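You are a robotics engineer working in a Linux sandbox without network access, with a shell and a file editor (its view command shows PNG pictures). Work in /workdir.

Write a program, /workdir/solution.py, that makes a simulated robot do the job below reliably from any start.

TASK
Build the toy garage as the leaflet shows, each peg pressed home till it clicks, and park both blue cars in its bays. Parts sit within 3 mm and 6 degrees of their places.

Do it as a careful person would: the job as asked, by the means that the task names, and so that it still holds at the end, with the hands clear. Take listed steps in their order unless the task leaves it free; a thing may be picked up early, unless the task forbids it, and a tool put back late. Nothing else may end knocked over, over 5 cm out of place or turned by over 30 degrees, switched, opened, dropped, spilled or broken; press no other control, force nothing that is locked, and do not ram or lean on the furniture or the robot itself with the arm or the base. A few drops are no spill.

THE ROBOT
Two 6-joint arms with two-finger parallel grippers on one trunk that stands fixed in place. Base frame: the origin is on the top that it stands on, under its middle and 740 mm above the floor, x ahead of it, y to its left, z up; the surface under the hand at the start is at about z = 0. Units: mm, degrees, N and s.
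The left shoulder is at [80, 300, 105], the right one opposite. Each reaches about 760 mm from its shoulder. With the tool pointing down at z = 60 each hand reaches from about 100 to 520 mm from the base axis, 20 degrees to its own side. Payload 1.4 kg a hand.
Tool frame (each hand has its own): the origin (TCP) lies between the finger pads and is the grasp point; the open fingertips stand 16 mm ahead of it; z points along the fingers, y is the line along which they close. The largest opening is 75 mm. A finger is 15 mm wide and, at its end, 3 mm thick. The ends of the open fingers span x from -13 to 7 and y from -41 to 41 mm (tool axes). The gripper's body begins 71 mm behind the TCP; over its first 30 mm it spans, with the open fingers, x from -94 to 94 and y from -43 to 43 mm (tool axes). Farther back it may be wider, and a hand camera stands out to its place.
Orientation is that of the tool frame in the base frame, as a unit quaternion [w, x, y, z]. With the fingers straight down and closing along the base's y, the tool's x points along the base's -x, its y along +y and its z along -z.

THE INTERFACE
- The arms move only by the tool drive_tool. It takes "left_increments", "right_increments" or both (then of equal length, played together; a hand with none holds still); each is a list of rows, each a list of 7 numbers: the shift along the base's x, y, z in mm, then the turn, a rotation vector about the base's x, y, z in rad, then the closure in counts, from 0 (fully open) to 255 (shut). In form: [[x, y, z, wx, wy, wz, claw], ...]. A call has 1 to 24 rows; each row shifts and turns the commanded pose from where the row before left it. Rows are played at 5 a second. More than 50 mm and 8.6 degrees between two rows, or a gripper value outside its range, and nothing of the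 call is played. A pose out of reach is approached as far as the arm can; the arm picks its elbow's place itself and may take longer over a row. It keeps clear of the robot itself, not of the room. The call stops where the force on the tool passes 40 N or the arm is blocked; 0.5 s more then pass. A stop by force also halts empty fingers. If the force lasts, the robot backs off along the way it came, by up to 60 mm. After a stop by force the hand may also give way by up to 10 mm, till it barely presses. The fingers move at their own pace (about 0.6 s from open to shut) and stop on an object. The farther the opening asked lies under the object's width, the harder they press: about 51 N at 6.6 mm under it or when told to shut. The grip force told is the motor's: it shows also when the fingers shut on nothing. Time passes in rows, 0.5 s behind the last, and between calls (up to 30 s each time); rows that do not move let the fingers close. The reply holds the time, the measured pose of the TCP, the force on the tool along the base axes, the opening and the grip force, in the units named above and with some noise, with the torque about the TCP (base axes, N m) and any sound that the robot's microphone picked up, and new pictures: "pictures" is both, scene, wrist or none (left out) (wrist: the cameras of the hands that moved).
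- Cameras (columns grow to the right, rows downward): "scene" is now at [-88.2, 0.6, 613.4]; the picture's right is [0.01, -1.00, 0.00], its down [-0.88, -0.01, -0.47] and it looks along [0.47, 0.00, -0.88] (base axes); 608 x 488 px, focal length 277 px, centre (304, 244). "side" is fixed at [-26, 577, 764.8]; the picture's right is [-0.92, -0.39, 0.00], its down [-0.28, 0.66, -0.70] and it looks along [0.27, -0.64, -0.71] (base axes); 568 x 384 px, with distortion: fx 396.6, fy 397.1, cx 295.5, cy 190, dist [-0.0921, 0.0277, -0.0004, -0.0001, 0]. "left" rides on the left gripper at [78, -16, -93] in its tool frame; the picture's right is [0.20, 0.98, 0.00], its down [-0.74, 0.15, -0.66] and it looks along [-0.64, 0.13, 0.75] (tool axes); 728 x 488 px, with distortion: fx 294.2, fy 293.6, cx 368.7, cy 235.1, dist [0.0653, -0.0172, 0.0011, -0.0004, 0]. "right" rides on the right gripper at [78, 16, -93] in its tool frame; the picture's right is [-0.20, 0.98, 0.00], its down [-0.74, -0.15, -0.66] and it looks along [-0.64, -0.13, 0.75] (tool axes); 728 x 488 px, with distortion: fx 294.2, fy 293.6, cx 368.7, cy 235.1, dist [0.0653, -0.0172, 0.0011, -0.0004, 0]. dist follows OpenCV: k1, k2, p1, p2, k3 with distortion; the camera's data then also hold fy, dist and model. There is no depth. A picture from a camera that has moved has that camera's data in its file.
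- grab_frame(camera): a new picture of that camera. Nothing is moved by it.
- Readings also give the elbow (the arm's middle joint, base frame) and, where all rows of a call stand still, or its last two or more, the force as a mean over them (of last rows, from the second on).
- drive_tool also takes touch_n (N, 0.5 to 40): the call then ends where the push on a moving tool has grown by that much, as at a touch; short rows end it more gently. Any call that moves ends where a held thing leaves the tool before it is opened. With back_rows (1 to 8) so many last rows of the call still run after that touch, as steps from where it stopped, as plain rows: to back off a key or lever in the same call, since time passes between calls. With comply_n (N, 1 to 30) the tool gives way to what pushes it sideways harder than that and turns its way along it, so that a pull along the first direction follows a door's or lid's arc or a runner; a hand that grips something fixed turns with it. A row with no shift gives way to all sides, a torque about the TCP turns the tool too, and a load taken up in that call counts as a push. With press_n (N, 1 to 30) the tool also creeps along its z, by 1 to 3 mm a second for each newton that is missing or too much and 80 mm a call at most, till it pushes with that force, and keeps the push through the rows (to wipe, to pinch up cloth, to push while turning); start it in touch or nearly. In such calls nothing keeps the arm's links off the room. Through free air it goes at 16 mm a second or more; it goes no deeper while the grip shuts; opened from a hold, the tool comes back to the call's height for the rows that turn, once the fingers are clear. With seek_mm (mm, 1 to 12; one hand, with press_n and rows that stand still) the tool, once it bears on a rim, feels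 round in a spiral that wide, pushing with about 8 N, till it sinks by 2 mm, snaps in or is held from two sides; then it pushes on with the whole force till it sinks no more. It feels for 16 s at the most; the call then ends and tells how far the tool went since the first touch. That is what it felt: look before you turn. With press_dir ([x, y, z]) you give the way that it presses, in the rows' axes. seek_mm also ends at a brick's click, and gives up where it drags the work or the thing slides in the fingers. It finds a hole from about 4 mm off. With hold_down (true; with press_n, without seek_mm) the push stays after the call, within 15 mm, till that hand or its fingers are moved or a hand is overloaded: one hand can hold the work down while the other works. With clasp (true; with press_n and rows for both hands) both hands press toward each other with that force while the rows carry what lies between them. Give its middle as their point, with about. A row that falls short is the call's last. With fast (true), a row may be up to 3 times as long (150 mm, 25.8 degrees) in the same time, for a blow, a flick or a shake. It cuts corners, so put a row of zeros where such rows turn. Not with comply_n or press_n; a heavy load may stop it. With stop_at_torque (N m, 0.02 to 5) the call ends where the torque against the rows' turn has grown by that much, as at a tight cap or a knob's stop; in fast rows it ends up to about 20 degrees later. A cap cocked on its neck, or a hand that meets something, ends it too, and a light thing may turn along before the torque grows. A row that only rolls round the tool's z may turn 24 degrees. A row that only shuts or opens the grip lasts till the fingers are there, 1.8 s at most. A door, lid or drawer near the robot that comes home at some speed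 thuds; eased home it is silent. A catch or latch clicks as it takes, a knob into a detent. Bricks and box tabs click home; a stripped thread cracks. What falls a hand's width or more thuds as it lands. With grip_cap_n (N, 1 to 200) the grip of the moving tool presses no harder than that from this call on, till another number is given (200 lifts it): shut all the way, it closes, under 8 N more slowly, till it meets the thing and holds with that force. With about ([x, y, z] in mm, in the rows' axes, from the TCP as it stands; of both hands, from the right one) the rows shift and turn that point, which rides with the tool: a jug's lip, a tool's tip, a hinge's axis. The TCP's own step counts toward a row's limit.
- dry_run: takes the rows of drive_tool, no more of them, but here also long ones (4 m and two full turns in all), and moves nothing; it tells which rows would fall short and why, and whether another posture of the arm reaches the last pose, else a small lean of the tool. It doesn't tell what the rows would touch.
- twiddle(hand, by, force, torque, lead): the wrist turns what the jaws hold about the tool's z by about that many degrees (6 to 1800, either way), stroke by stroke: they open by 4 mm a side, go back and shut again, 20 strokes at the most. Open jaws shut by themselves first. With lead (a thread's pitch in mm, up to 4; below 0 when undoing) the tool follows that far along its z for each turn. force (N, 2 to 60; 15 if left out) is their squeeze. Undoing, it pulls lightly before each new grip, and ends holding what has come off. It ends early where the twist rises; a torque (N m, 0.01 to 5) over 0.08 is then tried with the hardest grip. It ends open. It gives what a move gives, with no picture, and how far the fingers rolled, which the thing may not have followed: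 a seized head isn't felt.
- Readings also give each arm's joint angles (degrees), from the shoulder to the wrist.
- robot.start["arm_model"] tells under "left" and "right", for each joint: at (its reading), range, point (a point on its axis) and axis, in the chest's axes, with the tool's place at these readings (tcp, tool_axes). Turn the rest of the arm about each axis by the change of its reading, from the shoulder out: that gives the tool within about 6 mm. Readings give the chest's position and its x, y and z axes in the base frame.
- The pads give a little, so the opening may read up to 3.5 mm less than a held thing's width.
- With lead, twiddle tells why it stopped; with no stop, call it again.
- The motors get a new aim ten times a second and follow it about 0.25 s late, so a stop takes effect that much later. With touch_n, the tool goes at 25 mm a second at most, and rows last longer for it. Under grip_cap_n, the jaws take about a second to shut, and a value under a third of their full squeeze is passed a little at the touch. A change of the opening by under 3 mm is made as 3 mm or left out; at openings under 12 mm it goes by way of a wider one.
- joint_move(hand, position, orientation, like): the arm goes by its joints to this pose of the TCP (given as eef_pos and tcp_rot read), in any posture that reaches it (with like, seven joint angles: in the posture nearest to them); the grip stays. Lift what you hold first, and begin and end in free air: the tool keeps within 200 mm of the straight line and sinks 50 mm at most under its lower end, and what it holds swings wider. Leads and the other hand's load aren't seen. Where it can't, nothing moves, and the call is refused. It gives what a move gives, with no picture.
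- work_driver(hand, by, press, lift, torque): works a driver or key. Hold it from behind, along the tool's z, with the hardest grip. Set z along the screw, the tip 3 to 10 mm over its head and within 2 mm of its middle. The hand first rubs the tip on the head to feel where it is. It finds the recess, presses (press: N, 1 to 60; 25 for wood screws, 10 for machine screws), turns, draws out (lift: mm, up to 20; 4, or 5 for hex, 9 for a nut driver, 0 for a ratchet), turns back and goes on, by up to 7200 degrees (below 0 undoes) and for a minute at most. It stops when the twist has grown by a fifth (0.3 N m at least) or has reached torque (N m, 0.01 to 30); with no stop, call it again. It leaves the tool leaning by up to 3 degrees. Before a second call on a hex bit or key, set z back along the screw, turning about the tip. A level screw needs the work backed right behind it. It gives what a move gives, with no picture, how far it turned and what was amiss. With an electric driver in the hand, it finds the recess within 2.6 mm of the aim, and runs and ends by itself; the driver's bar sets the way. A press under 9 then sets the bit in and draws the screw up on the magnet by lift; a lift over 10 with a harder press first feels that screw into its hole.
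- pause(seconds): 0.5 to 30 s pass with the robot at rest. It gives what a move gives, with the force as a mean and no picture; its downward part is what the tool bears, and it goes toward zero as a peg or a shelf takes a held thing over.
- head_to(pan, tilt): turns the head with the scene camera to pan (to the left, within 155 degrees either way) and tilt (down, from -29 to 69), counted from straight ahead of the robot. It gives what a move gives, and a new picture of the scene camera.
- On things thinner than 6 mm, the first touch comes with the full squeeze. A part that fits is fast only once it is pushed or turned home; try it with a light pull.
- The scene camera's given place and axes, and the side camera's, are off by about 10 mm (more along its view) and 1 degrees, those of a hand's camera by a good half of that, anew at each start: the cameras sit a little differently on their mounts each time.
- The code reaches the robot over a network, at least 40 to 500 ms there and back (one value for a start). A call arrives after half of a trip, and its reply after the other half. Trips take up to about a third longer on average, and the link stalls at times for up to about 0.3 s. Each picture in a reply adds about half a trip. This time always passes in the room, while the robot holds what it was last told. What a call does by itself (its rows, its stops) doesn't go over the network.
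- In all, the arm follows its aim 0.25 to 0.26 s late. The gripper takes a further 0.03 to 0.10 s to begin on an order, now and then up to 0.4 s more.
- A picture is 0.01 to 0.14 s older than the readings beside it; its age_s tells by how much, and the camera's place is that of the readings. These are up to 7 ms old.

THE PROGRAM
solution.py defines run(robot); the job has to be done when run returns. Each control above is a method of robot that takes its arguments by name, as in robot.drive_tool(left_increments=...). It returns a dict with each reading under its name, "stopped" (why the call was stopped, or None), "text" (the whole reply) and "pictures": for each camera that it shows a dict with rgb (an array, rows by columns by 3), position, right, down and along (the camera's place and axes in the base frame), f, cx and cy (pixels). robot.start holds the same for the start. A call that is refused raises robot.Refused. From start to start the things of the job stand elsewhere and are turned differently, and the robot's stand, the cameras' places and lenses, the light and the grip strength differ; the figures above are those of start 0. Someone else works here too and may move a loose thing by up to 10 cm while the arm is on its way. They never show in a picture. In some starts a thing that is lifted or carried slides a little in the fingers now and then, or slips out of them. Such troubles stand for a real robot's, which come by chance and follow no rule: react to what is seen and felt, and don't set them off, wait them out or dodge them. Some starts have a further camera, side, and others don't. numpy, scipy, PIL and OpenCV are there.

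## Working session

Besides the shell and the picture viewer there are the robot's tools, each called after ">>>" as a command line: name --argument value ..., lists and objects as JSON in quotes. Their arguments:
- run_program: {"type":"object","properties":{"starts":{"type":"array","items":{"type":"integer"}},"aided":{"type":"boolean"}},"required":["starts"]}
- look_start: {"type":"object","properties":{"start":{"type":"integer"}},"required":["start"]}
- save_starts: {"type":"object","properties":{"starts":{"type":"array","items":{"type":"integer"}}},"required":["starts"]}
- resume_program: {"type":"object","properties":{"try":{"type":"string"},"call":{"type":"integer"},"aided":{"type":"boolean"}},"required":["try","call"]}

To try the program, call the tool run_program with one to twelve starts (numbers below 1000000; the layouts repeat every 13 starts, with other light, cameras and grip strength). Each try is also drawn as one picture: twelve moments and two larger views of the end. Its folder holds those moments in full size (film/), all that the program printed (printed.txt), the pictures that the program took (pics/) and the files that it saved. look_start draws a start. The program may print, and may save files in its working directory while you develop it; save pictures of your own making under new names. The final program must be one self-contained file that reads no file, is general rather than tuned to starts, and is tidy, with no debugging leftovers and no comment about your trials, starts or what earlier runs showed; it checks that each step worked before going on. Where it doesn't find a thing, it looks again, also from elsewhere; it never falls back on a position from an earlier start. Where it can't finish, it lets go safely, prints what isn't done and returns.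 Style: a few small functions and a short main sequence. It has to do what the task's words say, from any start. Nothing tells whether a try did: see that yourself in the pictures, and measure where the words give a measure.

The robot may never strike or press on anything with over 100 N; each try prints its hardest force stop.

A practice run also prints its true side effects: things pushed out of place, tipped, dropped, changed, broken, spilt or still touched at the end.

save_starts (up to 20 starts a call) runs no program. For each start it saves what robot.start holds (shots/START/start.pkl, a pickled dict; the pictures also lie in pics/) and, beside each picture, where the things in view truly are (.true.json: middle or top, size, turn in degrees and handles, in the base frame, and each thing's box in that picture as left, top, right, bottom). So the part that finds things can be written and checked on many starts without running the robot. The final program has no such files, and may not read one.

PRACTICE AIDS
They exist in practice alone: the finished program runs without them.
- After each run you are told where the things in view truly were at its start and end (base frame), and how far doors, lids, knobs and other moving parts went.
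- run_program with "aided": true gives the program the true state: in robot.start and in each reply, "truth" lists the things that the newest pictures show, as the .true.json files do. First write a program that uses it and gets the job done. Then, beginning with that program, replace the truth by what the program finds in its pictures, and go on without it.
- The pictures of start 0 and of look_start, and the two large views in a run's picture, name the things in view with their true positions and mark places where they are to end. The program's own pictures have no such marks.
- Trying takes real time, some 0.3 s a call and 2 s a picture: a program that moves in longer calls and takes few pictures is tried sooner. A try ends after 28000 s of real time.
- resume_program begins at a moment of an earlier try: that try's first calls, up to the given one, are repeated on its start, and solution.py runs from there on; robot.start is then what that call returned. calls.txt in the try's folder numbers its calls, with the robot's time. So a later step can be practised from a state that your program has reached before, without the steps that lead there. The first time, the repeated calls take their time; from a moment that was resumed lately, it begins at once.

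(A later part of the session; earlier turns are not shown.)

```bash
cd /workdir; ls; ls src dev runs; wc -l src/*.py
```

```text
build.py
dev
mont.py
pics
runs
shots
solution.py
src
start0
tmp
dev:
__pycache__
cam.py
core.py
dv.py
geo.py
kin.py
models.py
sim.py
t1.py
t10.py
t11.py
t12.py
t13.py
t14.py
t15.py
t16.py
t17.py
t18.py
t19.py
t2.py
t20.py
t21.py
t22.py
t3.py
t4.py
t5.py
t6.py
t7.py
t8.py
t9.py
u1.py
u2.py
u3.py
u4.py
u5.py

runs:
002_start12
003_start0
004_start0
005_start0
005_start11
005_start2
005_start6
006_start0
007_start0
008_start0
008_start11
009_start0
010_start0
010_start1
010_start11
010_start12
010_start2
010_start3
010_start4
010_start5
010_start6
010_start7
010_start8
010_start9

src:
a_geom.py
b_parts.py
c_arm.py
d_view.py
e_find.py
f_room.py
g_plan.py
h_survey.py
   77 src/a_geom.py
  191 src/b_parts.py
  168 src/c_arm.py
  263 src/d_view.py
  113 src/e_find.py
  145 src/f_room.py
  126 src/g_plan.py
   95 src/h_survey.py
 1178 total
```

```bash
cd /workdir/src; cat a_geom.py b_parts.py
```

```text
"""Builds the toy garage as its leaflet shows, with two soft arms and their hand cameras."""
import cv2
import numpy as np
from scipy.spatial import ConvexHull
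from scipy.spatial.transform import Rotation

X, Y, Z = 0, 1, 2
EYE = np.eye(4)


class Trouble(Exception):
    """A step did not work out."""


# ---------------------------------------------------------------- poses (4 x 4, mm and degrees, also in stacks)

def shift(x, y=0.0, z=0.0):
    pose = np.tile(EYE, np.broadcast(x, y, z).shape + (1, 1))
    pose[..., X, 3], pose[..., Y, 3], pose[..., Z, 3] = x, y, z
    return pose


def turn(axis, degrees):
    angle, i, j = np.radians(degrees), (axis + 1) % 3, (axis + 2) % 3
    pose = np.tile(EYE, np.shape(angle) + (1, 1))
    pose[..., i, i] = pose[..., j, j] = np.cos(angle)
    pose[..., j, i], pose[..., i, j] = np.sin(angle), -np.sin(angle)
    return pose


def twist(six):
    """The pose given by a shift and a rotation vector."""
    six = np.asarray(six, float)
    pose = shift(six[..., 0], six[..., 1], six[..., 2])
    pose[..., :3, :3] = Rotation.from_rotvec(np.radians(six[..., 3:])).as_matrix()
    return pose


def rotvec(pose):
    return np.degrees(Rotation.from_matrix(pose[..., :3, :3]).as_rotvec())


def inv(pose):
    return np.linalg.inv(pose)


def apply(pose, points):
    points = np.asarray(points, float)
    moved = np.atleast_2d(points) @ np.swapaxes(pose[..., :3, :3], -1, -2) + pose[..., None, :3, 3]
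    return moved[..., 0, :] if points.ndim == 1 else moved


def norm(vectors):
    return np.linalg.norm(vectors, axis=-1)


def unit(vectors):
    return vectors / (norm(vectors)[..., None] + 1e-12)


def adjoint(pose):
    """Maps a small twist in the axes of a pose to the same motion about the origin (turn in rad)."""
    rot, rad = pose[:3, :3], np.radians(1)
    return np.block([[rot, np.cross(pose[:3, 3], rot.T).T * rad], [np.zeros((3, 3)), rot * rad]])


def between(start, end, shares):
    """Poses on the straight way from start to end."""
    poses = twist(np.outer(shares, np.r_[0, 0, 0, rotvec(end @ inv(start))])) @ start
    poses[:, :3, 3] = start[:3, 3] + np.outer(shares, end[:3, 3] - start[:3, 3])
    return poses


def raised(pose, height):
    return shift(0, 0, height) @ pose


# ---------------------------------------------------------------- the kit, as convex solids (origin: middle of the foot)

RED, ORANGE, YELLOW, GREEN, BLUE, LIGHT, SLATE, DARK, GREY = range(9)
SIGHTS = unit(np.array([(np.cos(2.4 * k), np.sin(2.4 * k), np.tan(np.arcsin(k / 80))) for k in range(-79, 80)]))


def block(length, width, low, high, x=0, y=0):
    return [(x + i * length / 2, y + j * width / 2, z) for i in (-1, 1) for j in (-1, 1) for z in (low, high)]


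def lathe(profile, x=0, y=0):
    return [(x + r * np.cos(a), y + r * np.sin(a), z) for r, z in profile for a in np.arange(16) * np.pi / 8]


def prism(side, width, y=0):
    return [(x, y + j * width / 2, z) for x, z in side for j in (-1, 1)]


def peg(length, width, low, high, x, y):
    return block(length, width, low, high - 2, x, y) + block(length - 2.2, width - 2.2, low, high, x, y), GREY, 0


def paint(length, width, z, x, y, colour=LIGHT):
    return block(length, width, z, z + 0.1, x, y), colour, 0


class Solids:
    """A union of convex bodies."""

    def __init__(self, bodies):
        planes = [np.unique(ConvexHull(body).equations.round(5) + 0.0, axis=0) for body in bodies]
        self.first = np.cumsum([0] + [len(p) for p in planes[:-1]])
        self.planes = np.concatenate(planes).astype(np.float32)

    def distance(self, points):
        """How far the points lie outside, or less."""
        heights = points.astype(np.float32) @ self.planes[:, :3].T + self.planes[:, 3]
        return np.maximum.reduceat(heights, self.first, axis=-1).min(-1)

    def hides(self, points, eye):
        rate = (points - eye) @ self.planes[:, :3].T
        share = -(self.planes[:, :3] @ eye + self.planes[:, 3] + 0.05) / np.where(abs(rate) < 1e-9, 1e-9, rate)
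        enters = np.maximum.reduceat(np.where(rate < 0, share, -9), self.first, axis=1)
        leaves = np.minimum.reduceat(np.where(rate < 0, 9, share), self.first, axis=1)
        return ((enters < leaves) & (enters < 0.999) & (leaves > 0)).any(1)


def edge_samples(corners, step):
    """Points along the edges of a convex body: place, direction and the two faces' normals."""
    hull, samples, walked = ConvexHull(corners), [], step / 2
    for i, neighbours in enumerate(hull.neighbors):
        for j in neighbours[neighbours > i]:
            faces = hull.equations[[i, j], :3]
            if faces[0] @ faces[1] < 0.9999:
                a, b = hull.points[np.intersect1d(hull.simplices[i], hull.simplices[j])]
                length = norm(b - a)
                for s in np.arange(walked % step, length, step):
                    if length < 4 or 0.8 < s < length - 0.8:
                        samples.append([a + (b - a) * s / length, (b - a) / length, *faces])
                walked -= length
    return np.reshape(samples, (-1, 4, 3))


class Shape:
    """One kind of part.

    bodies: (corners, colour, radius of the edges); symmetry: turns about z that leave it as it is;
    rests: directions that can point down; key: a point within its first body;
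    grips: (point, closing direction, width, cost); depths: (how far beyond the TCP that point may lie, cost);
    socket: where it takes its peg; step: spacing of the edge samples.
    """

    def __init__(self, name, bodies, key, grips=(), depths=((3, 0),), socket=(0, 0, 0), symmetry=1, rests=(), step=2.0):
        self.name, self.key, self.grips, self.depths, self.socket = name, np.array(key, float), grips, depths, socket
        self.turns = turn(Z, np.arange(symmetry) * 360 / symmetry)
        thick = [np.ptp(corners, axis=0).min() > 0.2 for corners, _, _ in bodies]
        solid = [body for body, is_thick in zip(bodies, thick) if is_thick]
        self.solids = Solids([corners for corners, _, _ in solid])
        self.corners = np.concatenate([corners for corners, _, _ in solid])
        low, high = self.corners.min(0), self.corners.max(0)
        self.size, self.centre, self.tint = high - low, (low + high) / 2, bodies[0][1]
        self.radius = norm(self.corners - self.centre).max()
        self.box = np.array(block(*self.size[:2], 0, high[Z]))
        self.rests = [self.resting(down) for down in [(0, 0, -1), *rests]]
        samples = [edge_samples(b[0], step if is_thick else 2.5 * step) for b, is_thick in zip(bodies, thick)]
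        body = np.repeat(np.arange(len(bodies)), [len(s) for s in samples])
        samples = np.concatenate(samples)
        keep = np.random.default_rng(0).permutation(np.flatnonzero(self.solids.distance(samples[:, 0]) > -0.2))
        self.points, self.along, self.face1, self.face2 = samples[keep].transpose(1, 0, 2)
        self.colour, self.bevel = (np.array([b[k] for b in bodies])[body[keep]] for k in (1, 2))
        self.painted = ~np.array(thick)[body[keep]]
        self.outward = unit(self.face1 + self.face2)
        self.seam = np.zeros(len(keep), bool)
        for corners, colour, _ in solid:
            self.seam |= (self.colour == colour) & (Solids([corners]).distance(self.points + self.outward * 0.5) < 0.1)
        self.depth = np.array([min(w for w in np.ptp(b[0], axis=0) if w > 0.2) / 2 for b in bodies])[body[keep]]
        self.middles, self.tints = np.array([np.mean(b[0], 0) for b in bodies]), np.array([b[1] for b in bodies])
        self.stakes = np.array([np.ptp(b[0], axis=0)[:2].min() for b in bodies[1:]] + [0])[np.arange(len(bodies)) - 1]
        self.outlines = np.array([self.outline(sight) for sight in SIGHTS])

    def outline(self, sight):
        """The samples at which a colour ends, seen from that direction."""
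        k = np.flatnonzero((self.face1 @ sight * (self.face2 @ sight) < 0) & ~self.seam & (self.colour != GREY))[:240]
        return np.resize(k[~self.solids.hides(self.points[k], self.centre + 1000 * sight)], 160)

    def resting(self, down):
        """The pose in which it rests on z = 0 with that direction down, its key point over the origin."""
        down = unit(np.array(down, float))
        axis = unit(np.cross(down, [0, 0, -1])) if abs(down[Z]) < 1 - 1e-6 else np.array([1, 0, 0])
        pose = twist(np.r_[0, 0, 0, axis * np.degrees(np.arccos(-down[Z]))])
        key = apply(pose, self.key)
        return shift(-key[X], -key[Y], -apply(pose, self.corners)[:, Z].min()) @ pose


BOTH = (-1, 1)
ALONG, ACROSS, UPRIGHT = np.eye(3)
TIP = (11, 0.8)
WEDGE = [(-60.3, 0), (60.3, 0), (60.3, 5.7), (-60.3, 82)]
WHEEL = [(6.5 * np.cos(a), 6.5 + 6.5 * np.sin(a)) for a in np.arange(16) * np.pi / 8]
BASE_PEGS = [*[peg(10, 10, 14, 24, x, 68 * s) for x in (-122, 0) for s in BOTH],
             peg(11, 5, 14, 23, -85, 0), peg(11, 5, 14, 23, -37, 0), peg(24, 10, 14, 23, 45.4, 0)]
DECK_PEGS = [peg(5, 11, 6, 15, -62, 0), *[peg(7, 7, 6, 15, -62, 41 * s) for s in BOTH],
             *[peg(30, 3.5, 6, 14, 0, 73 * s) for s in BOTH]]

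BASE = Shape('base', [(block(280, 170, 0, 14), SLATE, 1.5), paint(123.5, 34.4, 14, -69.7, 0), *BASE_PEGS,
                      *[paint(17.2, 3.7, 14, 29.45 * k - 120.3, 52.8 * s) for k in range(9) for s in BOTH]],
             key=(80, 0, 12), step=4)
DECK = Shape('deck', [(block(150, 164, 0, 6), GREEN, 1), (block(56, 10, 6, 21.7), LIGHT, 1), *DECK_PEGS,
                      *[(lathe([(4.7, 6), (4.7, 6.1)], 61 * i, 68 * j), GREY, 0) for i in BOTH for j in BOTH],
                      *[paint(76, 1.4, 6, 0, 34 * i + 20.4 * j) for i in BOTH for j in BOTH],
                      *[paint(1.4, 42, 6, 37.65 * j, 34 * i) for i in BOTH for j in BOTH]],
             key=(52, 0, 5), grips=[((x, 0, 15), ACROSS, 10, abs(x) / 15) for x in (-18, 0, 18)], depths=[(10, 0)], step=4)
RAMP = Shape('ramp', [(prism([*WEDGE[:2], (60.3, 1), (-60.3, 75.5)], 47.6), ORANGE, 0),
                      *[(prism(WEDGE, 3, 22.5 * s), ORANGE, 0) for s in BOTH]],
             key=(-25, 0, 25), socket=(-30, 0, 0), step=3,
             grips=[((-30, 0, 35), ACROSS, 48, 0), ((-45, 0, 55), ACROSS, 48, 0.5), ((-5, 0, 22), ACROSS, 48, 0.5),
                    *[((15, y, 16.5), unit(np.array([0.278, 0, 0.96])), 46, 1) for y in (-6, 6)]],
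             rests=[(0, 1, 0), (0, -1, 0), (-1, 0, 0), (76.3, 0, 120.6)])
PILLAR = Shape('pillar', [(block(18, 18, 0, 70), RED, 1), (lathe([(3.8, 70), (3.8, 80.6), (3.1, 82)]), RED, 0)],
               key=(0, 0, 35), grips=[((0, 0, z), way, 18, 0) for z in (20, 54) for way in (ALONG, ACROSS)],
               depths=[(3, 0), TIP], symmetry=4, rests=[(0, 1, 0)])
PUMP = Shape('pump', [(block(22.8, 15.9, 39, 45), RED, 1.8), (block(22, 15, 0, 39), LIGHT, 1.5),
                      *[(block(3, 3.9, 14, 32, 12.1 * s), DARK, 1.2) for s in BOTH],
                      *[(block(14, 0.1, 24.8, 34, 0, 7.55 * s), DARK, 0) for s in BOTH]],
             key=(0, 0, 42), depths=[(3, 0), TIP], symmetry=2,
             grips=[((0, 0, 31), ACROSS, 16, 0), ((0, 0, 11), ACROSS, 15, 0.3), ((0, 0, 41), ALONG, 23, 0.5),
                    ((0, 0, 6), ALONG, 22, 0.3), ((0, 0, 23), ALONG, 27, 1)],
             rests=[(0, 1, -0.01), (1, 0, -0.17), (0, 0, 1)], step=1.5)
LAMP = Shape('lamp', [(block(13.8, 13.8, 0, 18), DARK, 0.7), (lathe([(3.8, 18), (2.9, 52.4)]), DARK, 0),
                      (lathe([(4.1, 52.4), (7.55, 57.6), (7.55, 63.5), (3.1, 67.5)]), LIGHT, 0)],
             key=(0, 0, 9), depths=[(9, 0)], symmetry=4, rests=[(0, 1, -0.01)], step=1.5,
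             grips=[((0, 0, z), way, width, cost) for z, width, cost in ((10, 14, 0), (60, 15, 3)) for way in (ALONG, ACROSS)])
SIGN = Shape('sign', [(block(4, 28, 35.2, 63), BLUE, 0.8), (block(13, 19, 0, 15.7), BLUE, 0.8),
                      (block(3.6, 5.8, 15.7, 35.2), GREY, 0)],
             key=(0, 10, 49), depths=[(9, 0)], symmetry=2, rests=[(1, 0, 0.095), (0, 1, -0.13)], step=1.5,
             grips=[((0, 0, 9), ALONG, 13, 0), ((0, 0, 9), ACROSS, 19, 0.3), ((0, 0, 50), ALONG, 4, 1),
                    ((0, 0, 50), ACROSS, 28, 2)])
RAIL = Shape('railing', [(block(40, 9, 0, 11), YELLOW, 0.5), (block(90, 8.6, 19.2, 24), YELLOW, 0.5),
                         *[(block(6, 8.6, 11, 19.2, 14 * s), YELLOW, 0.5) for s in BOTH],
                         *[(block(6, 8.6, 0, 19.2, 42.1 * s), YELLOW, 0.5) for s in BOTH]],
             key=(0, 0, 5.5), depths=[(3, 0), (12, 0.5)], symmetry=2, rests=[(0, 1, 0), (0, 0, 1)],
             grips=[((0, 0, 14), ACROSS, 9, 0), *[((x, 0, 15), ACROSS, 9, 1) for x in (-40, 40)],
                    *[((x, 0, 12), UPRIGHT, 24, 0.5) for x in (-42, -14, 14, 42)]])
CAR = Shape('car', [(prism([(-33, 4), (33, 4), (33, 17), (-13.8, 17.4), (-33, 14)], 29.3), BLUE, 2),
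                    (prism([(-11, 17), (25, 17), (13, 25), (-4, 25)], 23.8), DARK, 1),
                    (block(19, 25.2, 25, 26, 4.4), YELLOW, 0.4),
                    *[(prism([(x + 20.1 * i, z) for x, z in WHEEL], 4, 14 * j), DARK, 0.5) for i in BOTH for j in BOTH]],
            key=(-22, 0, 11), depths=[(8, 0)], socket=None, rests=[(0, 1, 0), (0, -1, 0), (0, 0, 1)],
            grips=[((0, 0, 11), ACROSS, 30, 0), *[((x, 0, 10), ACROSS, 32, 1) for x in (-21, 21)], ((4, 0, 15), UPRIGHT, 26, 2)])


class Part:
    """A thing on the table. While an arm holds it, grip is its pose in that tool's frame."""

    def __init__(self, shape, pose):
        self.shape, self.rest = shape, pose
        self.holder = self.grip = self.seat = None

    @property
    def pose(self):
        return self.holder.tool @ self.grip if self.holder else self.rest

    @property
    def centre(self):
        return apply(self.pose, self.shape.centre)

    @property
    def lowest(self):
        return apply(self.pose, self.shape.corners)[:, Z].min()
```

```bash
cd /workdir/src; cat c_arm.py d_view.py
```

```text
# ---------------------------------------------------------------- the arms

JOINT_AXES = (Z, Y, Y, Y, Z, X)
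LINKS = [EYE, shift(20, 0, 105), shift(0, 0, 264) @ turn(Y, -90), shift(245, 0, 60), shift(74), EYE]
FLANGE = shift(166.3, 0, -44) @ turn(Y, 90)
JOINT_LOW, JOINT_HIGH = np.array([[-145, -85, 28, -85, -84, -114], [145, 112, 170, 85, 84, 114]])
BACKLASH = np.array([0.15, 0, 0, 0, 0, 0.1])
FRICTION = np.array([0.42, 0.95, 0.7, 0.8, 0.62, 0.62])  # how far a joint rests behind its command
STIFFNESS = np.array([80e3, 80e3, 80e3, 10e3, 10e3, 10e3])  # N mm per rad
JOINT_SETS = np.arange(64)[:, None] >> np.arange(6) & 1
CAMERA_TURN = {1: (-34.34, -27.99, 74.71), -1: (-29.5, -36.21, 96.8)}


def chain(root, q):
    """The frames of the six joints and of the tool."""
    frames = [root]
    for k, (link, axis) in enumerate(zip(LINKS, JOINT_AXES)):
        frames.append(frames[-1] @ link @ turn(axis, q[..., k]))
    return frames[1:] + [frames[-1] @ FLANGE]


def unchain(root, tool):
    """The joint angles for a pose of the tool; NaN where the arm is too short."""
    tool = inv(root) @ tool
    x, z = tool[..., :3, X], tool[..., :3, Z]
    wrist = tool[..., :3, 3] - 44 * x - 166.3 * z
    swing = np.arctan2(wrist[..., Y], wrist[..., X])
    cos, sin = np.cos(swing), np.sin(swing)
    sideways = np.arcsin(np.clip(cos * z[..., Y] - sin * z[..., X], -1, 1))
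    pitch = np.arctan2(-z[..., Z], cos * z[..., X] + sin * z[..., Y])
    out, up = norm(wrist[..., :2]) - 20 - 74 * np.cos(pitch), wrist[..., Z] - 105 + 74 * np.sin(pitch)
    forearm = np.hypot(245, 60)
    bend = (out ** 2 + up ** 2 - 264 ** 2 - forearm ** 2) / (2 * 264 * forearm)
    bend = np.arccos(np.where(abs(bend) <= 1, bend, np.nan))
    shoulder = np.arctan2(out, up) - np.arctan2(forearm * np.sin(bend), 264 + forearm * np.cos(bend))
    elbow = bend + np.arctan2(60, 245)
    across = np.stack([-sin * np.cos(pitch), cos * np.cos(pitch), 0 * pitch], -1)
    upward = np.stack([cos * np.sin(pitch), sin * np.sin(pitch), np.cos(pitch)], -1)
    roll = np.arctan2((np.cross(upward, z) * x).sum(-1), -(upward * x).sum(-1))
    return np.degrees(np.stack([swing, shoulder, elbow, pitch + np.pi / 2 - shoulder - elbow, sideways, roll], -1))


def slack_of(q):
    """Degrees left to the nearest joint limit; negative where there is no such posture."""
    return np.nan_to_num(np.minimum(q - JOINT_LOW, JOINT_HIGH - q), nan=-99).min(-1)


def jacobian(frames, point):
    """The shift of a point on the tool and the tool's turn, per degree of each joint (joints in rows)."""
    axes = np.stack([frame[..., :3, axis] for frame, axis in zip(frames, JOINT_AXES)], -2)
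    levers = point[..., None, :] - np.stack([frame[..., :3, 3] for frame in frames[:6]], -2)
    return np.concatenate([np.radians(np.cross(axes, levers)), axes], -1)


def strain(frames, point, force):
    """How far each joint's command has to lead, so that the point pushes down with that force."""
    return np.degrees(np.degrees(-force * jacobian(frames, point)[..., Z]) / STIFFNESS)


class Arm:
    """One arm. Joint angles are those it reads; poses are true ones, as far as its errors are known.

    errors: the twist of its foot, the offsets of its joints and the twist of its camera about the TCP.
    """

    def __init__(self, robot, name, side):
        self.robot, self.name, self.side = robot, name, side
        self.foot = shift(60, 300 * side, 0)
        self.mount = twist([78, -16 * side, -93, *CAMERA_TURN[side]])
        self.errors, self.sag, self.claw, self.heard, self.lagging = np.zeros(18), np.zeros(6), 0, '', None
        self.take(robot.start)
        self.aim = self.q

    def take(self, reply):
        """Notes the readings of a reply."""
        a, s = reply[self.name + '_joint angles'], -self.side
        pose = chain(self.foot, np.array([s * a[0], a[1], a[3], a[4], s * (90 - a[5]), s * a[6]]))[-1]
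        told = shift(*reply[self.name + '_eef_pos'])
        told[:3, :3] = Rotation.from_quat(np.roll(reply[self.name + '_tcp_rot'], -1)).as_matrix()
        told[:3, :3] = between(pose, told, [0.5])[0, :3, :3]
        self.q = unchain(self.foot, told)
        self.lagging = np.clip(self.q if self.lagging is None else self.lagging, self.q - BACKLASH, self.q + BACKLASH)
        self.gap, self.force = reply[self.name + '_gripper_width'], np.array(reply[self.name + '_ft_force'])
        self.reply = reply

    def frames(self, q):
        return chain(self.foot @ twist(self.errors[:6]), q + self.errors[6:12])

    def solve(self, tool):
        return unchain(self.foot @ twist(self.errors[:6]), tool) - self.errors[6:12]

    @property
    def tool(self):
        return self.frames(self.lagging)[-1]

    @property
    def camera(self):
        """The camera's pose in the tool's frame."""
        return twist(self.errors[12:]) @ self.mount

    def spaced(self, postures, pace):
        """The way through the postures, in steps of at most pace mm."""
        way = [postures[0]]
        for q in postures[1:]:
            poses = chain(self.foot, np.linspace(way[-1], q, 9))[-1]
            far = norm(np.diff(poses[:, :3, 3], axis=0)).max() / pace
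            turned = norm(rotvec(poses[1:] @ inv(poses[:-1]))).max() / min(7.5, pace / 4)
            way += list(np.linspace(way[-1], q, int(8 * max(far, turned)) + 2)[1:])
        return np.array(way)

    def drive(self, aims=(), still=1, **options):
        """Takes the command through these joint angles, then rests for some rows. Returns why it stopped, or None."""
        way = self.spaced([self.aim, *np.clip(np.reshape(aims, (-1, 6)), JOINT_LOW - 4, JOINT_HIGH + 4)], 45)
        poses = chain(self.foot, np.r_[way, np.tile(way[-1], (still, 1))])[-1]
        steps = np.c_[np.diff(poses[:, :3, 3], axis=0), np.radians(rotvec(poses[1:] @ inv(poses[:-1])))]
        rows = [[*map(float, step), int(self.claw)] for step in steps]
        self.aim, self.heard = way[-1], ''
        for k in range(0, len(rows), 24):
            reply = self.robot.drive_tool(**{self.name + '_increments': rows[k:k + 24]}, **options)
            self.take(reply)
            self.heard += reply['text']
            stop = reply['stopped'] or next((key for key in reply if 'out of reach' in key), None)
            if stop:
                self.aim = self.q
                return stop
        return None

    def follow(self, postures, pace, **options):
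        """Moves through the postures, each joint's command leading by what its friction and load take."""
        way = self.spaced([self.lagging, *postures], pace)
        heading = np.clip(np.diff(way, axis=0) / 0.05, -1, 1)
        stop = self.drive(way[1:] + self.sag + heading * (FRICTION + BACKLASH), **options)
        if not stop and norm(self.force) < 5:
            self.sag += 0.6 * (abs(way[-1] - way[-3:][0]) > 0.5) * (self.aim - self.q - heading[-1] * FRICTION - self.sag)
        return stop

    def line(self, tool, pace=12, **options):
        """Moves straight to a pose."""
        count = int(norm(tool[:3, 3] - self.tool[:3, 3]) / (0.9 * pace)) + 1
        way = self.solve(between(self.tool, tool, np.arange(1, count + 1) / count))
        if slack_of(way).min() < -3:
            raise Trouble(f'the {self.name} arm cannot reach so far')
        return self.follow(way, pace, **options)

    def settle(self, tool, point, allowed, tries=6):
        """Works off what friction has left of a move, by those joints that spoil least when they jerk.

        allowed: how far the point (given in the tool's frame) and the turn may be off, along the world's axes.
        """
        for _ in range(tries):
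            here = apply(self.tool, point)
            miss = np.r_[apply(tool, point) - here, rotvec(tool @ inv(self.tool))] / allowed
            slopes = jacobian(self.frames(self.lagging), here) / allowed * JOINT_SETS[..., None]
            steps = np.linalg.solve(slopes @ slopes.swapaxes(1, 2) + 0.02 * np.eye(6), (slopes @ miss)[..., None])[..., 0]
            left = ((miss - (steps[:, None] @ slopes)[:, 0]) ** 2).sum(1) + 0.13 ** 2 * (slopes ** 2).sum((1, 2))
            if left[0] < max(1, left.min() + 0.3):
                break
            step = steps[left.argmin()]
            heading = np.sign(step)
            step = step + (self.lagging - self.q + heading * BACKLASH) * abs(heading)
            slack = np.maximum(0.85 * FRICTION - heading * (self.aim - self.q - self.sag), 0)
            self.drive([self.aim + step + heading * slack])

    def open(self, gap, **options):
        self.claw = np.clip(round(255 - gap * 3.37), 0, 255)
        self.drive(**options)


# ---------------------------------------------------------------- pictures

# The outline of a finger as the hand's camera sees it: up its outer front edge, down its inner back edge.
FINGER = np.array([(6.7, 23.3, -50), (6.8, 17.3, -36), (6.75, 10.2, -19), (6.7, 7.6, -12.8), (6.5, 6.9, -8.4),
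                   (6.5, 5.4, 0), (6.7, 2.75, 13.8), (6.2, 2.05, 15.5), (5.8, 0, 14.8), (-4.4, 0, 14.7),
                   (-16.7, 0, 1.25), (-24.8, 0.55, -7.8), (-40.9, 1.65, -25.7), (-55.3, 2.65, -41.6)])


def band(value, a, b, c, d):
    return np.clip(np.minimum((value - a) / (b - a), (d - value) / (d - c)), 0, 1)


def colour_maps(rgb):
    """How well each pixel goes with each of the kit's colours (0 to 255), whatever the light."""
    some = rgb[::4, ::4].reshape(-1, 3).astype(np.float32)
    pale = some[(some.min(1) > 0.7 * some.max(1)) & (some.max(1) > 120)]
    white = np.percentile(pale, 70, axis=0) if len(pale) > 300 else np.full(3, 200)
    smooth = cv2.GaussianBlur(rgb, (0, 0), 0.8).astype(np.float32) / white.astype(np.float32)
    hue, strength, value = cv2.split(cv2.cvtColor(smooth, cv2.COLOR_RGB2HSV))
    hue = np.where(hue > 320, hue - 360, hue)
    lit = band(value, 0.12, 0.22, 8, 9)
    maps = [band(hue, -30, -15, 11, 18) * band(strength, 0.3, 0.5, 2, 3) * lit,
            band(hue, 11, 17, 44, 52) * band(np.maximum(strength, 1.35 * strength * value), 0.52, 0.62, 8, 9) * lit,
            band(hue, 33, 39, 62, 75) * band(strength, 0.42, 0.56, 2, 3) * lit,
            band(hue, 105, 122, 147, 158) * band(strength, 0.2, 0.35, 2, 3) * lit,
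            band(hue, 185, 198, 235, 255) * band(strength, 0.28, 0.45, 2, 3) * lit,
            band(value, 0.5, 0.78, 8, 9) * band(strength, -2, -1, 0.22, 0.33),
            band(value, 0.25, 0.38, 0.68, 0.88) * band(strength, -2, -1, 0.22, 0.32),
            band(value, -2, -1, 0.35, 0.6) * band(strength * value, -2, -1, 0.12, 0.2), 0 * hue]
    return np.stack([(255 * m).astype(np.uint8) for m in maps])


class View:
    """A picture with the place it was taken from.

    slack: the twist by which the tool was off its reckoned pose; free: how far each pixel sees past the robot.
    """

    def __init__(self, picture, arm=None, balls=None):
        self.rgb, self.arm, self.slack = picture['rgb'], arm, np.zeros(6)
        self.focal = np.array([picture['f'], picture.get('fy', picture['f'])], np.float32)
        self.middle = np.array([picture['cx'], picture['cy']], np.float32)
        self.distortion = np.array(picture.get('dist', np.zeros(5)), np.float32)
        self.colours = colour_maps(self.rgb)
        self.free = np.pad(np.full(np.subtract(self.rgb.shape[:2], 10), 2000, np.uint16), 5)
        if arm:
            self.q, self.gap, self.balls = arm.lagging, arm.gap, balls
            self.place()
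            self.mask_robot()
        else:
            self.pose = shift(*picture['position'])
            self.pose[:3, :3] = np.c_[picture['right'], picture['down'], picture['along']]

    def place(self):
        self.tool = self.arm.frames(self.q)[-1] @ twist(self.slack)
        self.pose = self.tool @ self.arm.camera

    def pixel(self, points):
        """Where points given in the camera's axes show."""
        depth = np.maximum(points[..., Z], 1)
        x, y = points[..., X] / depth, points[..., Y] / depth
        k1, k2, p1, p2, _ = self.distortion
        r = np.minimum(x * x + y * y, 3)
        gain = 1 + r * (k1 + r * k2) + 2 * (p1 * y + p2 * x)
        return np.stack([x * gain + p2 * r, y * gain + p1 * r], -1) * self.focal + self.middle

    def index(self, points):
        """Row and column for points in the camera's axes; what is out of view lands on the border."""
        pixels = self.pixel(points) + 0.5
        return (np.clip(pixels[..., 1], 0, self.free.shape[0] - 1).astype(np.int32),
                np.clip(pixels[..., 0], 0, self.free.shape[1] - 1).astype(np.int32))

    def shows(self, points):
        points = apply(inv(self.pose), points)
        return self.free[self.index(points)] > abs(points[..., Z])

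    def covers(self, points):
        """Whether points on the table are shown from steeply enough to tell what is there."""
        return self.shows(points) & (norm(points - self.pose[:3, 3]) < 1.75 * self.pose[Z, 3])

    def blank(self, points):
        """Takes the convex outline of points in the camera's axes out of the free area."""
        outline = cv2.convexHull(np.clip(self.pixel(points), -3000, 3000).round().astype(np.int32))
        cv2.fillConvexPoly(self.free, outline, 0)
        cv2.polylines(self.free, [outline], True, 0, 5)

    def mask_robot(self):
        to_camera, middles = inv(self.arm.camera), apply(inv(self.pose), self.balls[:, :3])
        self.free[5:-5, 5:-5] = 2000
        for k in np.argsort(-middles[:, Z]):
            if middles[k, Z] > max(self.balls[k, 3] + 10, 0.5 * norm(middles[k])):
                cv2.circle(self.free, np.int32(self.pixel(middles[k])), int(
                    (self.balls[k, 3] + 2.5) * self.focal[0] * norm(middles[k]) / middles[k, Z] ** 2), int(middles[k, Z]), -1)
        root = np.array([(6.7, 3, -70), (6.7, 25, -70), (-65, 3, -55)])
        for points in (FINGER[3:12], np.r_[FINGER[:4], FINGER[11:], [(6.7, 0.5, -8)], root]):
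            for side in BOTH:
                self.blank(apply(to_camera, (points + [0, self.gap / 2, 0]) * [1, side, 1]))
        self.blank(apply(to_camera, block(100, 190, -75, -58, -42)))

    def sees(self, part):
        """The part's pose in the camera's axes."""
        return inv(self.arm.camera) @ part.grip if self.arm and part.holder is self.arm else inv(self.pose) @ part.pose

    def profiles(self, image, pixels, normals, steps):
        spots = (pixels[:, None] + normals[:, None] * steps[:, None]).astype(np.float32)
        return cv2.remap(image, spots[..., 0], spots[..., 1], cv2.INTER_LINEAR).astype(np.float32)

    def edges(self, pixels, normals, colours, reach):
        """How far along its normal the edge lies for each sample, and how clear it is (0 to 1)."""
        steps, sideways = np.arange(-reach - 1.5, reach + 1.6, 0.5), normals @ [[0, -1], [1, 0]]
        shades = sum(self.profiles(self.rgb, pixels + k * sideways, normals, steps) for k in (-1, 0, 1)) / 3
        slope = norm(shades[:, 3:] - shades[:, :-3])
        fading = np.zeros_like(slope)
        for colour in np.unique(colours):
            own = self.profiles(self.colours[colour], pixels[colours == colour], normals[colours == colour], steps)
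            fading[colours == colour] = (own[:, :-3] - own[:, 3:]) / 255
        steps, before, here, after = steps[1:-4] + 0.75, slope[:, :-2], slope[:, 1:-1], slope[:, 2:]
        merit = np.sqrt(here) * np.clip(1 + 4 * fading[:, 1:-1], 0, 2) * np.exp(-(steps / reach) ** 2)
        merit *= (here > before) & (here >= after) & (here > 7)
        best = np.arange(len(pixels)), merit.argmax(1)
        fine = 0.25 * (before - after)[best] / np.minimum((before - 2 * here + after)[best], -1e-3)
        return steps[best[1]] + np.clip(fine, -0.5, 0.5), np.minimum(1, here[best] / 45) * (merit[best] > 0)


def visible_edges(view, part, others=()):
    """The part's edge samples that the view shows: points and directions in the camera's axes, pointing so
    that the part lies on their left; their colours; and whether they are on an outline."""
    shape, pose = part.shape, view.sees(part)
    eye = inv(pose)[:3, 3]
    sight = unit(eye - shape.points)
    facing1, facing2 = (shape.face1 * sight).sum(1), (shape.face2 * sight).sum(1)
    fold, outline = (shape.face1 * shape.face2).sum(1), facing1 * facing2 < 0
    across = unit(np.cross(shape.along, sight))
    flip = np.sign((across * shape.outward).sum(1))[:, None]
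    bulge = np.where(outline[:, None], across * flip, shape.outward)
    points = apply(pose, shape.points + shape.bevel[:, None] * (bulge - (shape.face1 + shape.face2) / (1 + fold[:, None])))
    crease = (np.minimum(facing1, facing2) > 0.15) & (fold < 0.8) & ~shape.painted
    k = np.flatnonzero((outline | crease) & ~shape.seam & (view.free[view.index(points)] > abs(points[:, Z])))
    k = k[~shape.solids.hides(shape.points[k], eye)]
    for other in others:
        local = inv(view.sees(other))
        ray = unit(apply(pose, shape.centre))
        near = norm(np.cross(apply(view.sees(other), other.shape.centre), ray)) < other.shape.radius + shape.radius
        if other is not part and near and len(k):
            k = k[~other.shape.solids.hides(apply(local, points[k]), local[:3, 3])]
    return points[k], (shape.along * flip)[k] @ pose[:3, :3].T, np.where(outline, shape.colour, GREY)[k], outline[k]


class Sighting:
    """The edges found in one view near where a part's edges are expected."""

    def __init__(self, view, part, others, reach):
        self.view, self.part, self.count = view, part, 0
        points, along, colours, outline = visible_edges(view, part, others)
        if len(points) >= 8:
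            pixels = view.pixel(points)
            self.normals = unit(view.pixel(points + 0.1 * along) - pixels) @ [[0, 1], [-1, 0]]
            offsets, clear = view.edges(pixels, self.normals, colours, reach)
            self.points, self.found = apply(inv(view.sees(part)), points), pixels + self.normals * offsets[:, None]
            self.weights = clear * np.where(outline, 1, 0.4) * min(1, 60 / len(points)) / 0.3 ** 2
            self.count, self.hits = outline.sum(), (outline & (clear > 0) & (abs(offsets) < 1)).sum()

    def equations(self, tolerance):
        """Misses in pixels, their weights, and their change with a motion of the part about the world's origin."""
        view = self.view
        points = apply(view.sees(self.part), self.points)
        misses = ((view.pixel(points) - self.found) * self.normals).sum(1)
        slopes = np.stack([((view.pixel(points + 0.01 * e) - self.found) * self.normals).sum(1) - misses
                           for e in np.eye(3)], 1) / 0.01 @ view.pose[:3, :3].T
        weights = self.weights / (1 + (misses / tolerance) ** 2) ** 1.5
        return misses, weights, np.c_[slopes, np.cross(apply(view.pose, points), slopes)]


SLACK = np.array([0.6, 0.6, 0.6, 0.15, 0.15, 0.15])
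ARM_ERRORS = np.array([12, 12, 12, 1, 1, 0.01, 1.5, 1.5, 2, 4, 3, 4, 0.2, 0.2, 0.3, 0.15, 0.15, 0.15])


def adjust(views, doubts, others=(), reaches=(4, 2.5, 2), arms=()):
    """Fits parts, and the errors of the given arms, to the edges in the views.

    doubts gives each part's spread as a twist about its middle, in the world's axes or, if it is held, the tool's.
    Returns for each part the share of its outline that was found, and the number of samples looked for.
    """
    blocks = {**{view: SLACK for view in views}, **doubts, **{arm: ARM_ERRORS for arm in arms}}
    ends = np.cumsum([len(spread) for spread in blocks.values()])
    slot = {thing: np.arange(end - len(blocks[thing]), end) for thing, end in zip(blocks, ends)}
    prior = np.concatenate(list(blocks.values())).astype(float) ** -2
    state = np.concatenate([v.slack for v in views] + [np.zeros(6 * len(doubts))] + [arm.errors for arm in arms])
    expected = 0 * state if arms else state
    first = {part: part.grip if part.holder else part.rest for part in doubts}
    pivot = {part: shift(*apply(first[part], part.shape.centre)) for part in doubts}

    def motions(view, part):
        carried = part.holder is view.arm
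        frame = view.tool if carried else part.holder.tool if part.holder else EYE
        links = {part: adjoint(frame @ pivot[part] @ shift(*state[slot[part]][:3]))}
        if not carried:
            links[view] = -adjoint(view.tool)
            if view.arm in arms:
                joints = [adjoint(f)[:, 3 + axis] for f, axis in zip(view.arm.frames(view.q), JOINT_AXES)]
                links[view.arm] = np.c_[-adjoint(view.arm.foot), -np.array(joints).T, links[view]]
        return np.concatenate([slot[thing] for thing in links]), np.hstack(list(links.values()))

    for reach in reaches:
        sightings = [s for s in (Sighting(v, p, others, reach) for v in views for p in doubts) if s.count]
        for tolerance in (reach / 2, reach / 3, max(reach / 5, 0.5)):
            matrix, pull = np.diag(prior), prior * (state - expected)
            for sighting in sightings:
                misses, weights, slopes = sighting.equations(tolerance)
                k, links = motions(sighting.view, sighting.part)
                matrix[np.ix_(k, k)] += links.T @ (slopes.T * weights @ slopes) @ links
                pull[k] += links.T @ (slopes.T * weights @ misses)
            state = state - np.linalg.solve(matrix, pull)
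            for arm in arms:
                arm.errors = state[slot[arm]]
            for view in views:
                view.slack = state[slot[view]]
                view.place()
            for part in doubts:
                setattr(part, 'grip' if part.holder else 'rest',
                        pivot[part] @ twist(state[slot[part]]) @ inv(pivot[part]) @ first[part])
    for view in () if arms else views:
        view.slack = expected[slot[view]]
        view.place()
    tally = {part: np.sum([(s.hits, s.count) for s in sightings if s.part is part] + [(0, 0)], 0) for part in doubts}
    return {part: (hits / max(count, 1), count) for part, (hits, count) in tally.items()}


def find_camera(arm, views):
    """Finds how the camera sits on its mount, from the outline of the open fingers."""
    along = np.concatenate([k + (np.arange(n) + 0.5) / n for k, n in enumerate([8, 8, 3, 3, 4, 5, 3, 3, 2, 4, 4, 6, 5])])
    sides = np.repeat(BOTH, len(along))[:, None]
    points, ahead = ((np.tile(np.stack([np.interp(t, range(len(FINGER)), c) for c in FINGER.T], 1), (2, 1))
                      + [0, views[0].gap / 2, 0]) * np.c_[sides ** 2, sides, sides ** 2] for t in (along, along + 0.01))
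    lens, nominal, spread = views[0], arm.mount, np.array([8, 8, 8, 0.5, 0.5, 0.5])

    def project(six, what=points):
        return lens.pixel(apply(inv(nominal @ twist(six)), what))

    normals = unit(project(np.zeros(6), ahead) - project(np.zeros(6))) @ [[0, 1], [-1, 0]] * sides
    tries = np.mgrid[-14:15:2, -14:15:2, -24:25:3, :1, :1, :1].reshape(6, -1).T
    shade = np.clip(np.mean([view.rgb.max(2) for view in views], 0), 70, 130).astype(np.float32)
    spots = project(tries).astype(np.float32)
    outside, inside = (cv2.remap(shade, spots + np.float32(k * normals), None, cv2.INTER_LINEAR) for k in (4, -4))
    six = tries[(outside - inside).mean(1).argmax()].astype(float)
    for reach in (8, 6, 4, 3, 2, 2):
        pixels = project(six)
        offsets, clear = np.hstack([view.edges(pixels, normals, np.full(len(pixels), DARK), reach) for view in views])
        slopes = np.tile(np.stack([((project(six + 0.01 * e) - pixels) * normals).sum(1) / 0.01 for e in np.eye(6)], 1),
                         (len(views), 1))
        change = np.zeros(6)
        for tolerance in (reach / 2, reach / 3, reach / 5):
            weighted = slopes.T * clear / (1 + ((slopes @ change - offsets) / tolerance) ** 2) ** 1.5
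            change = np.linalg.solve(weighted @ slopes + np.diag(spread ** -2.0), weighted @ offsets - six / spread ** 2)
        six += change
    if ((abs(offsets) < 1) & (clear > 0)).mean() < 0.5:
        raise Trouble(f'the {arm.name} camera does not show its fingers')
    arm.mount = nominal @ twist(six)
    for view in views:
        view.place()
        view.mask_robot()
```

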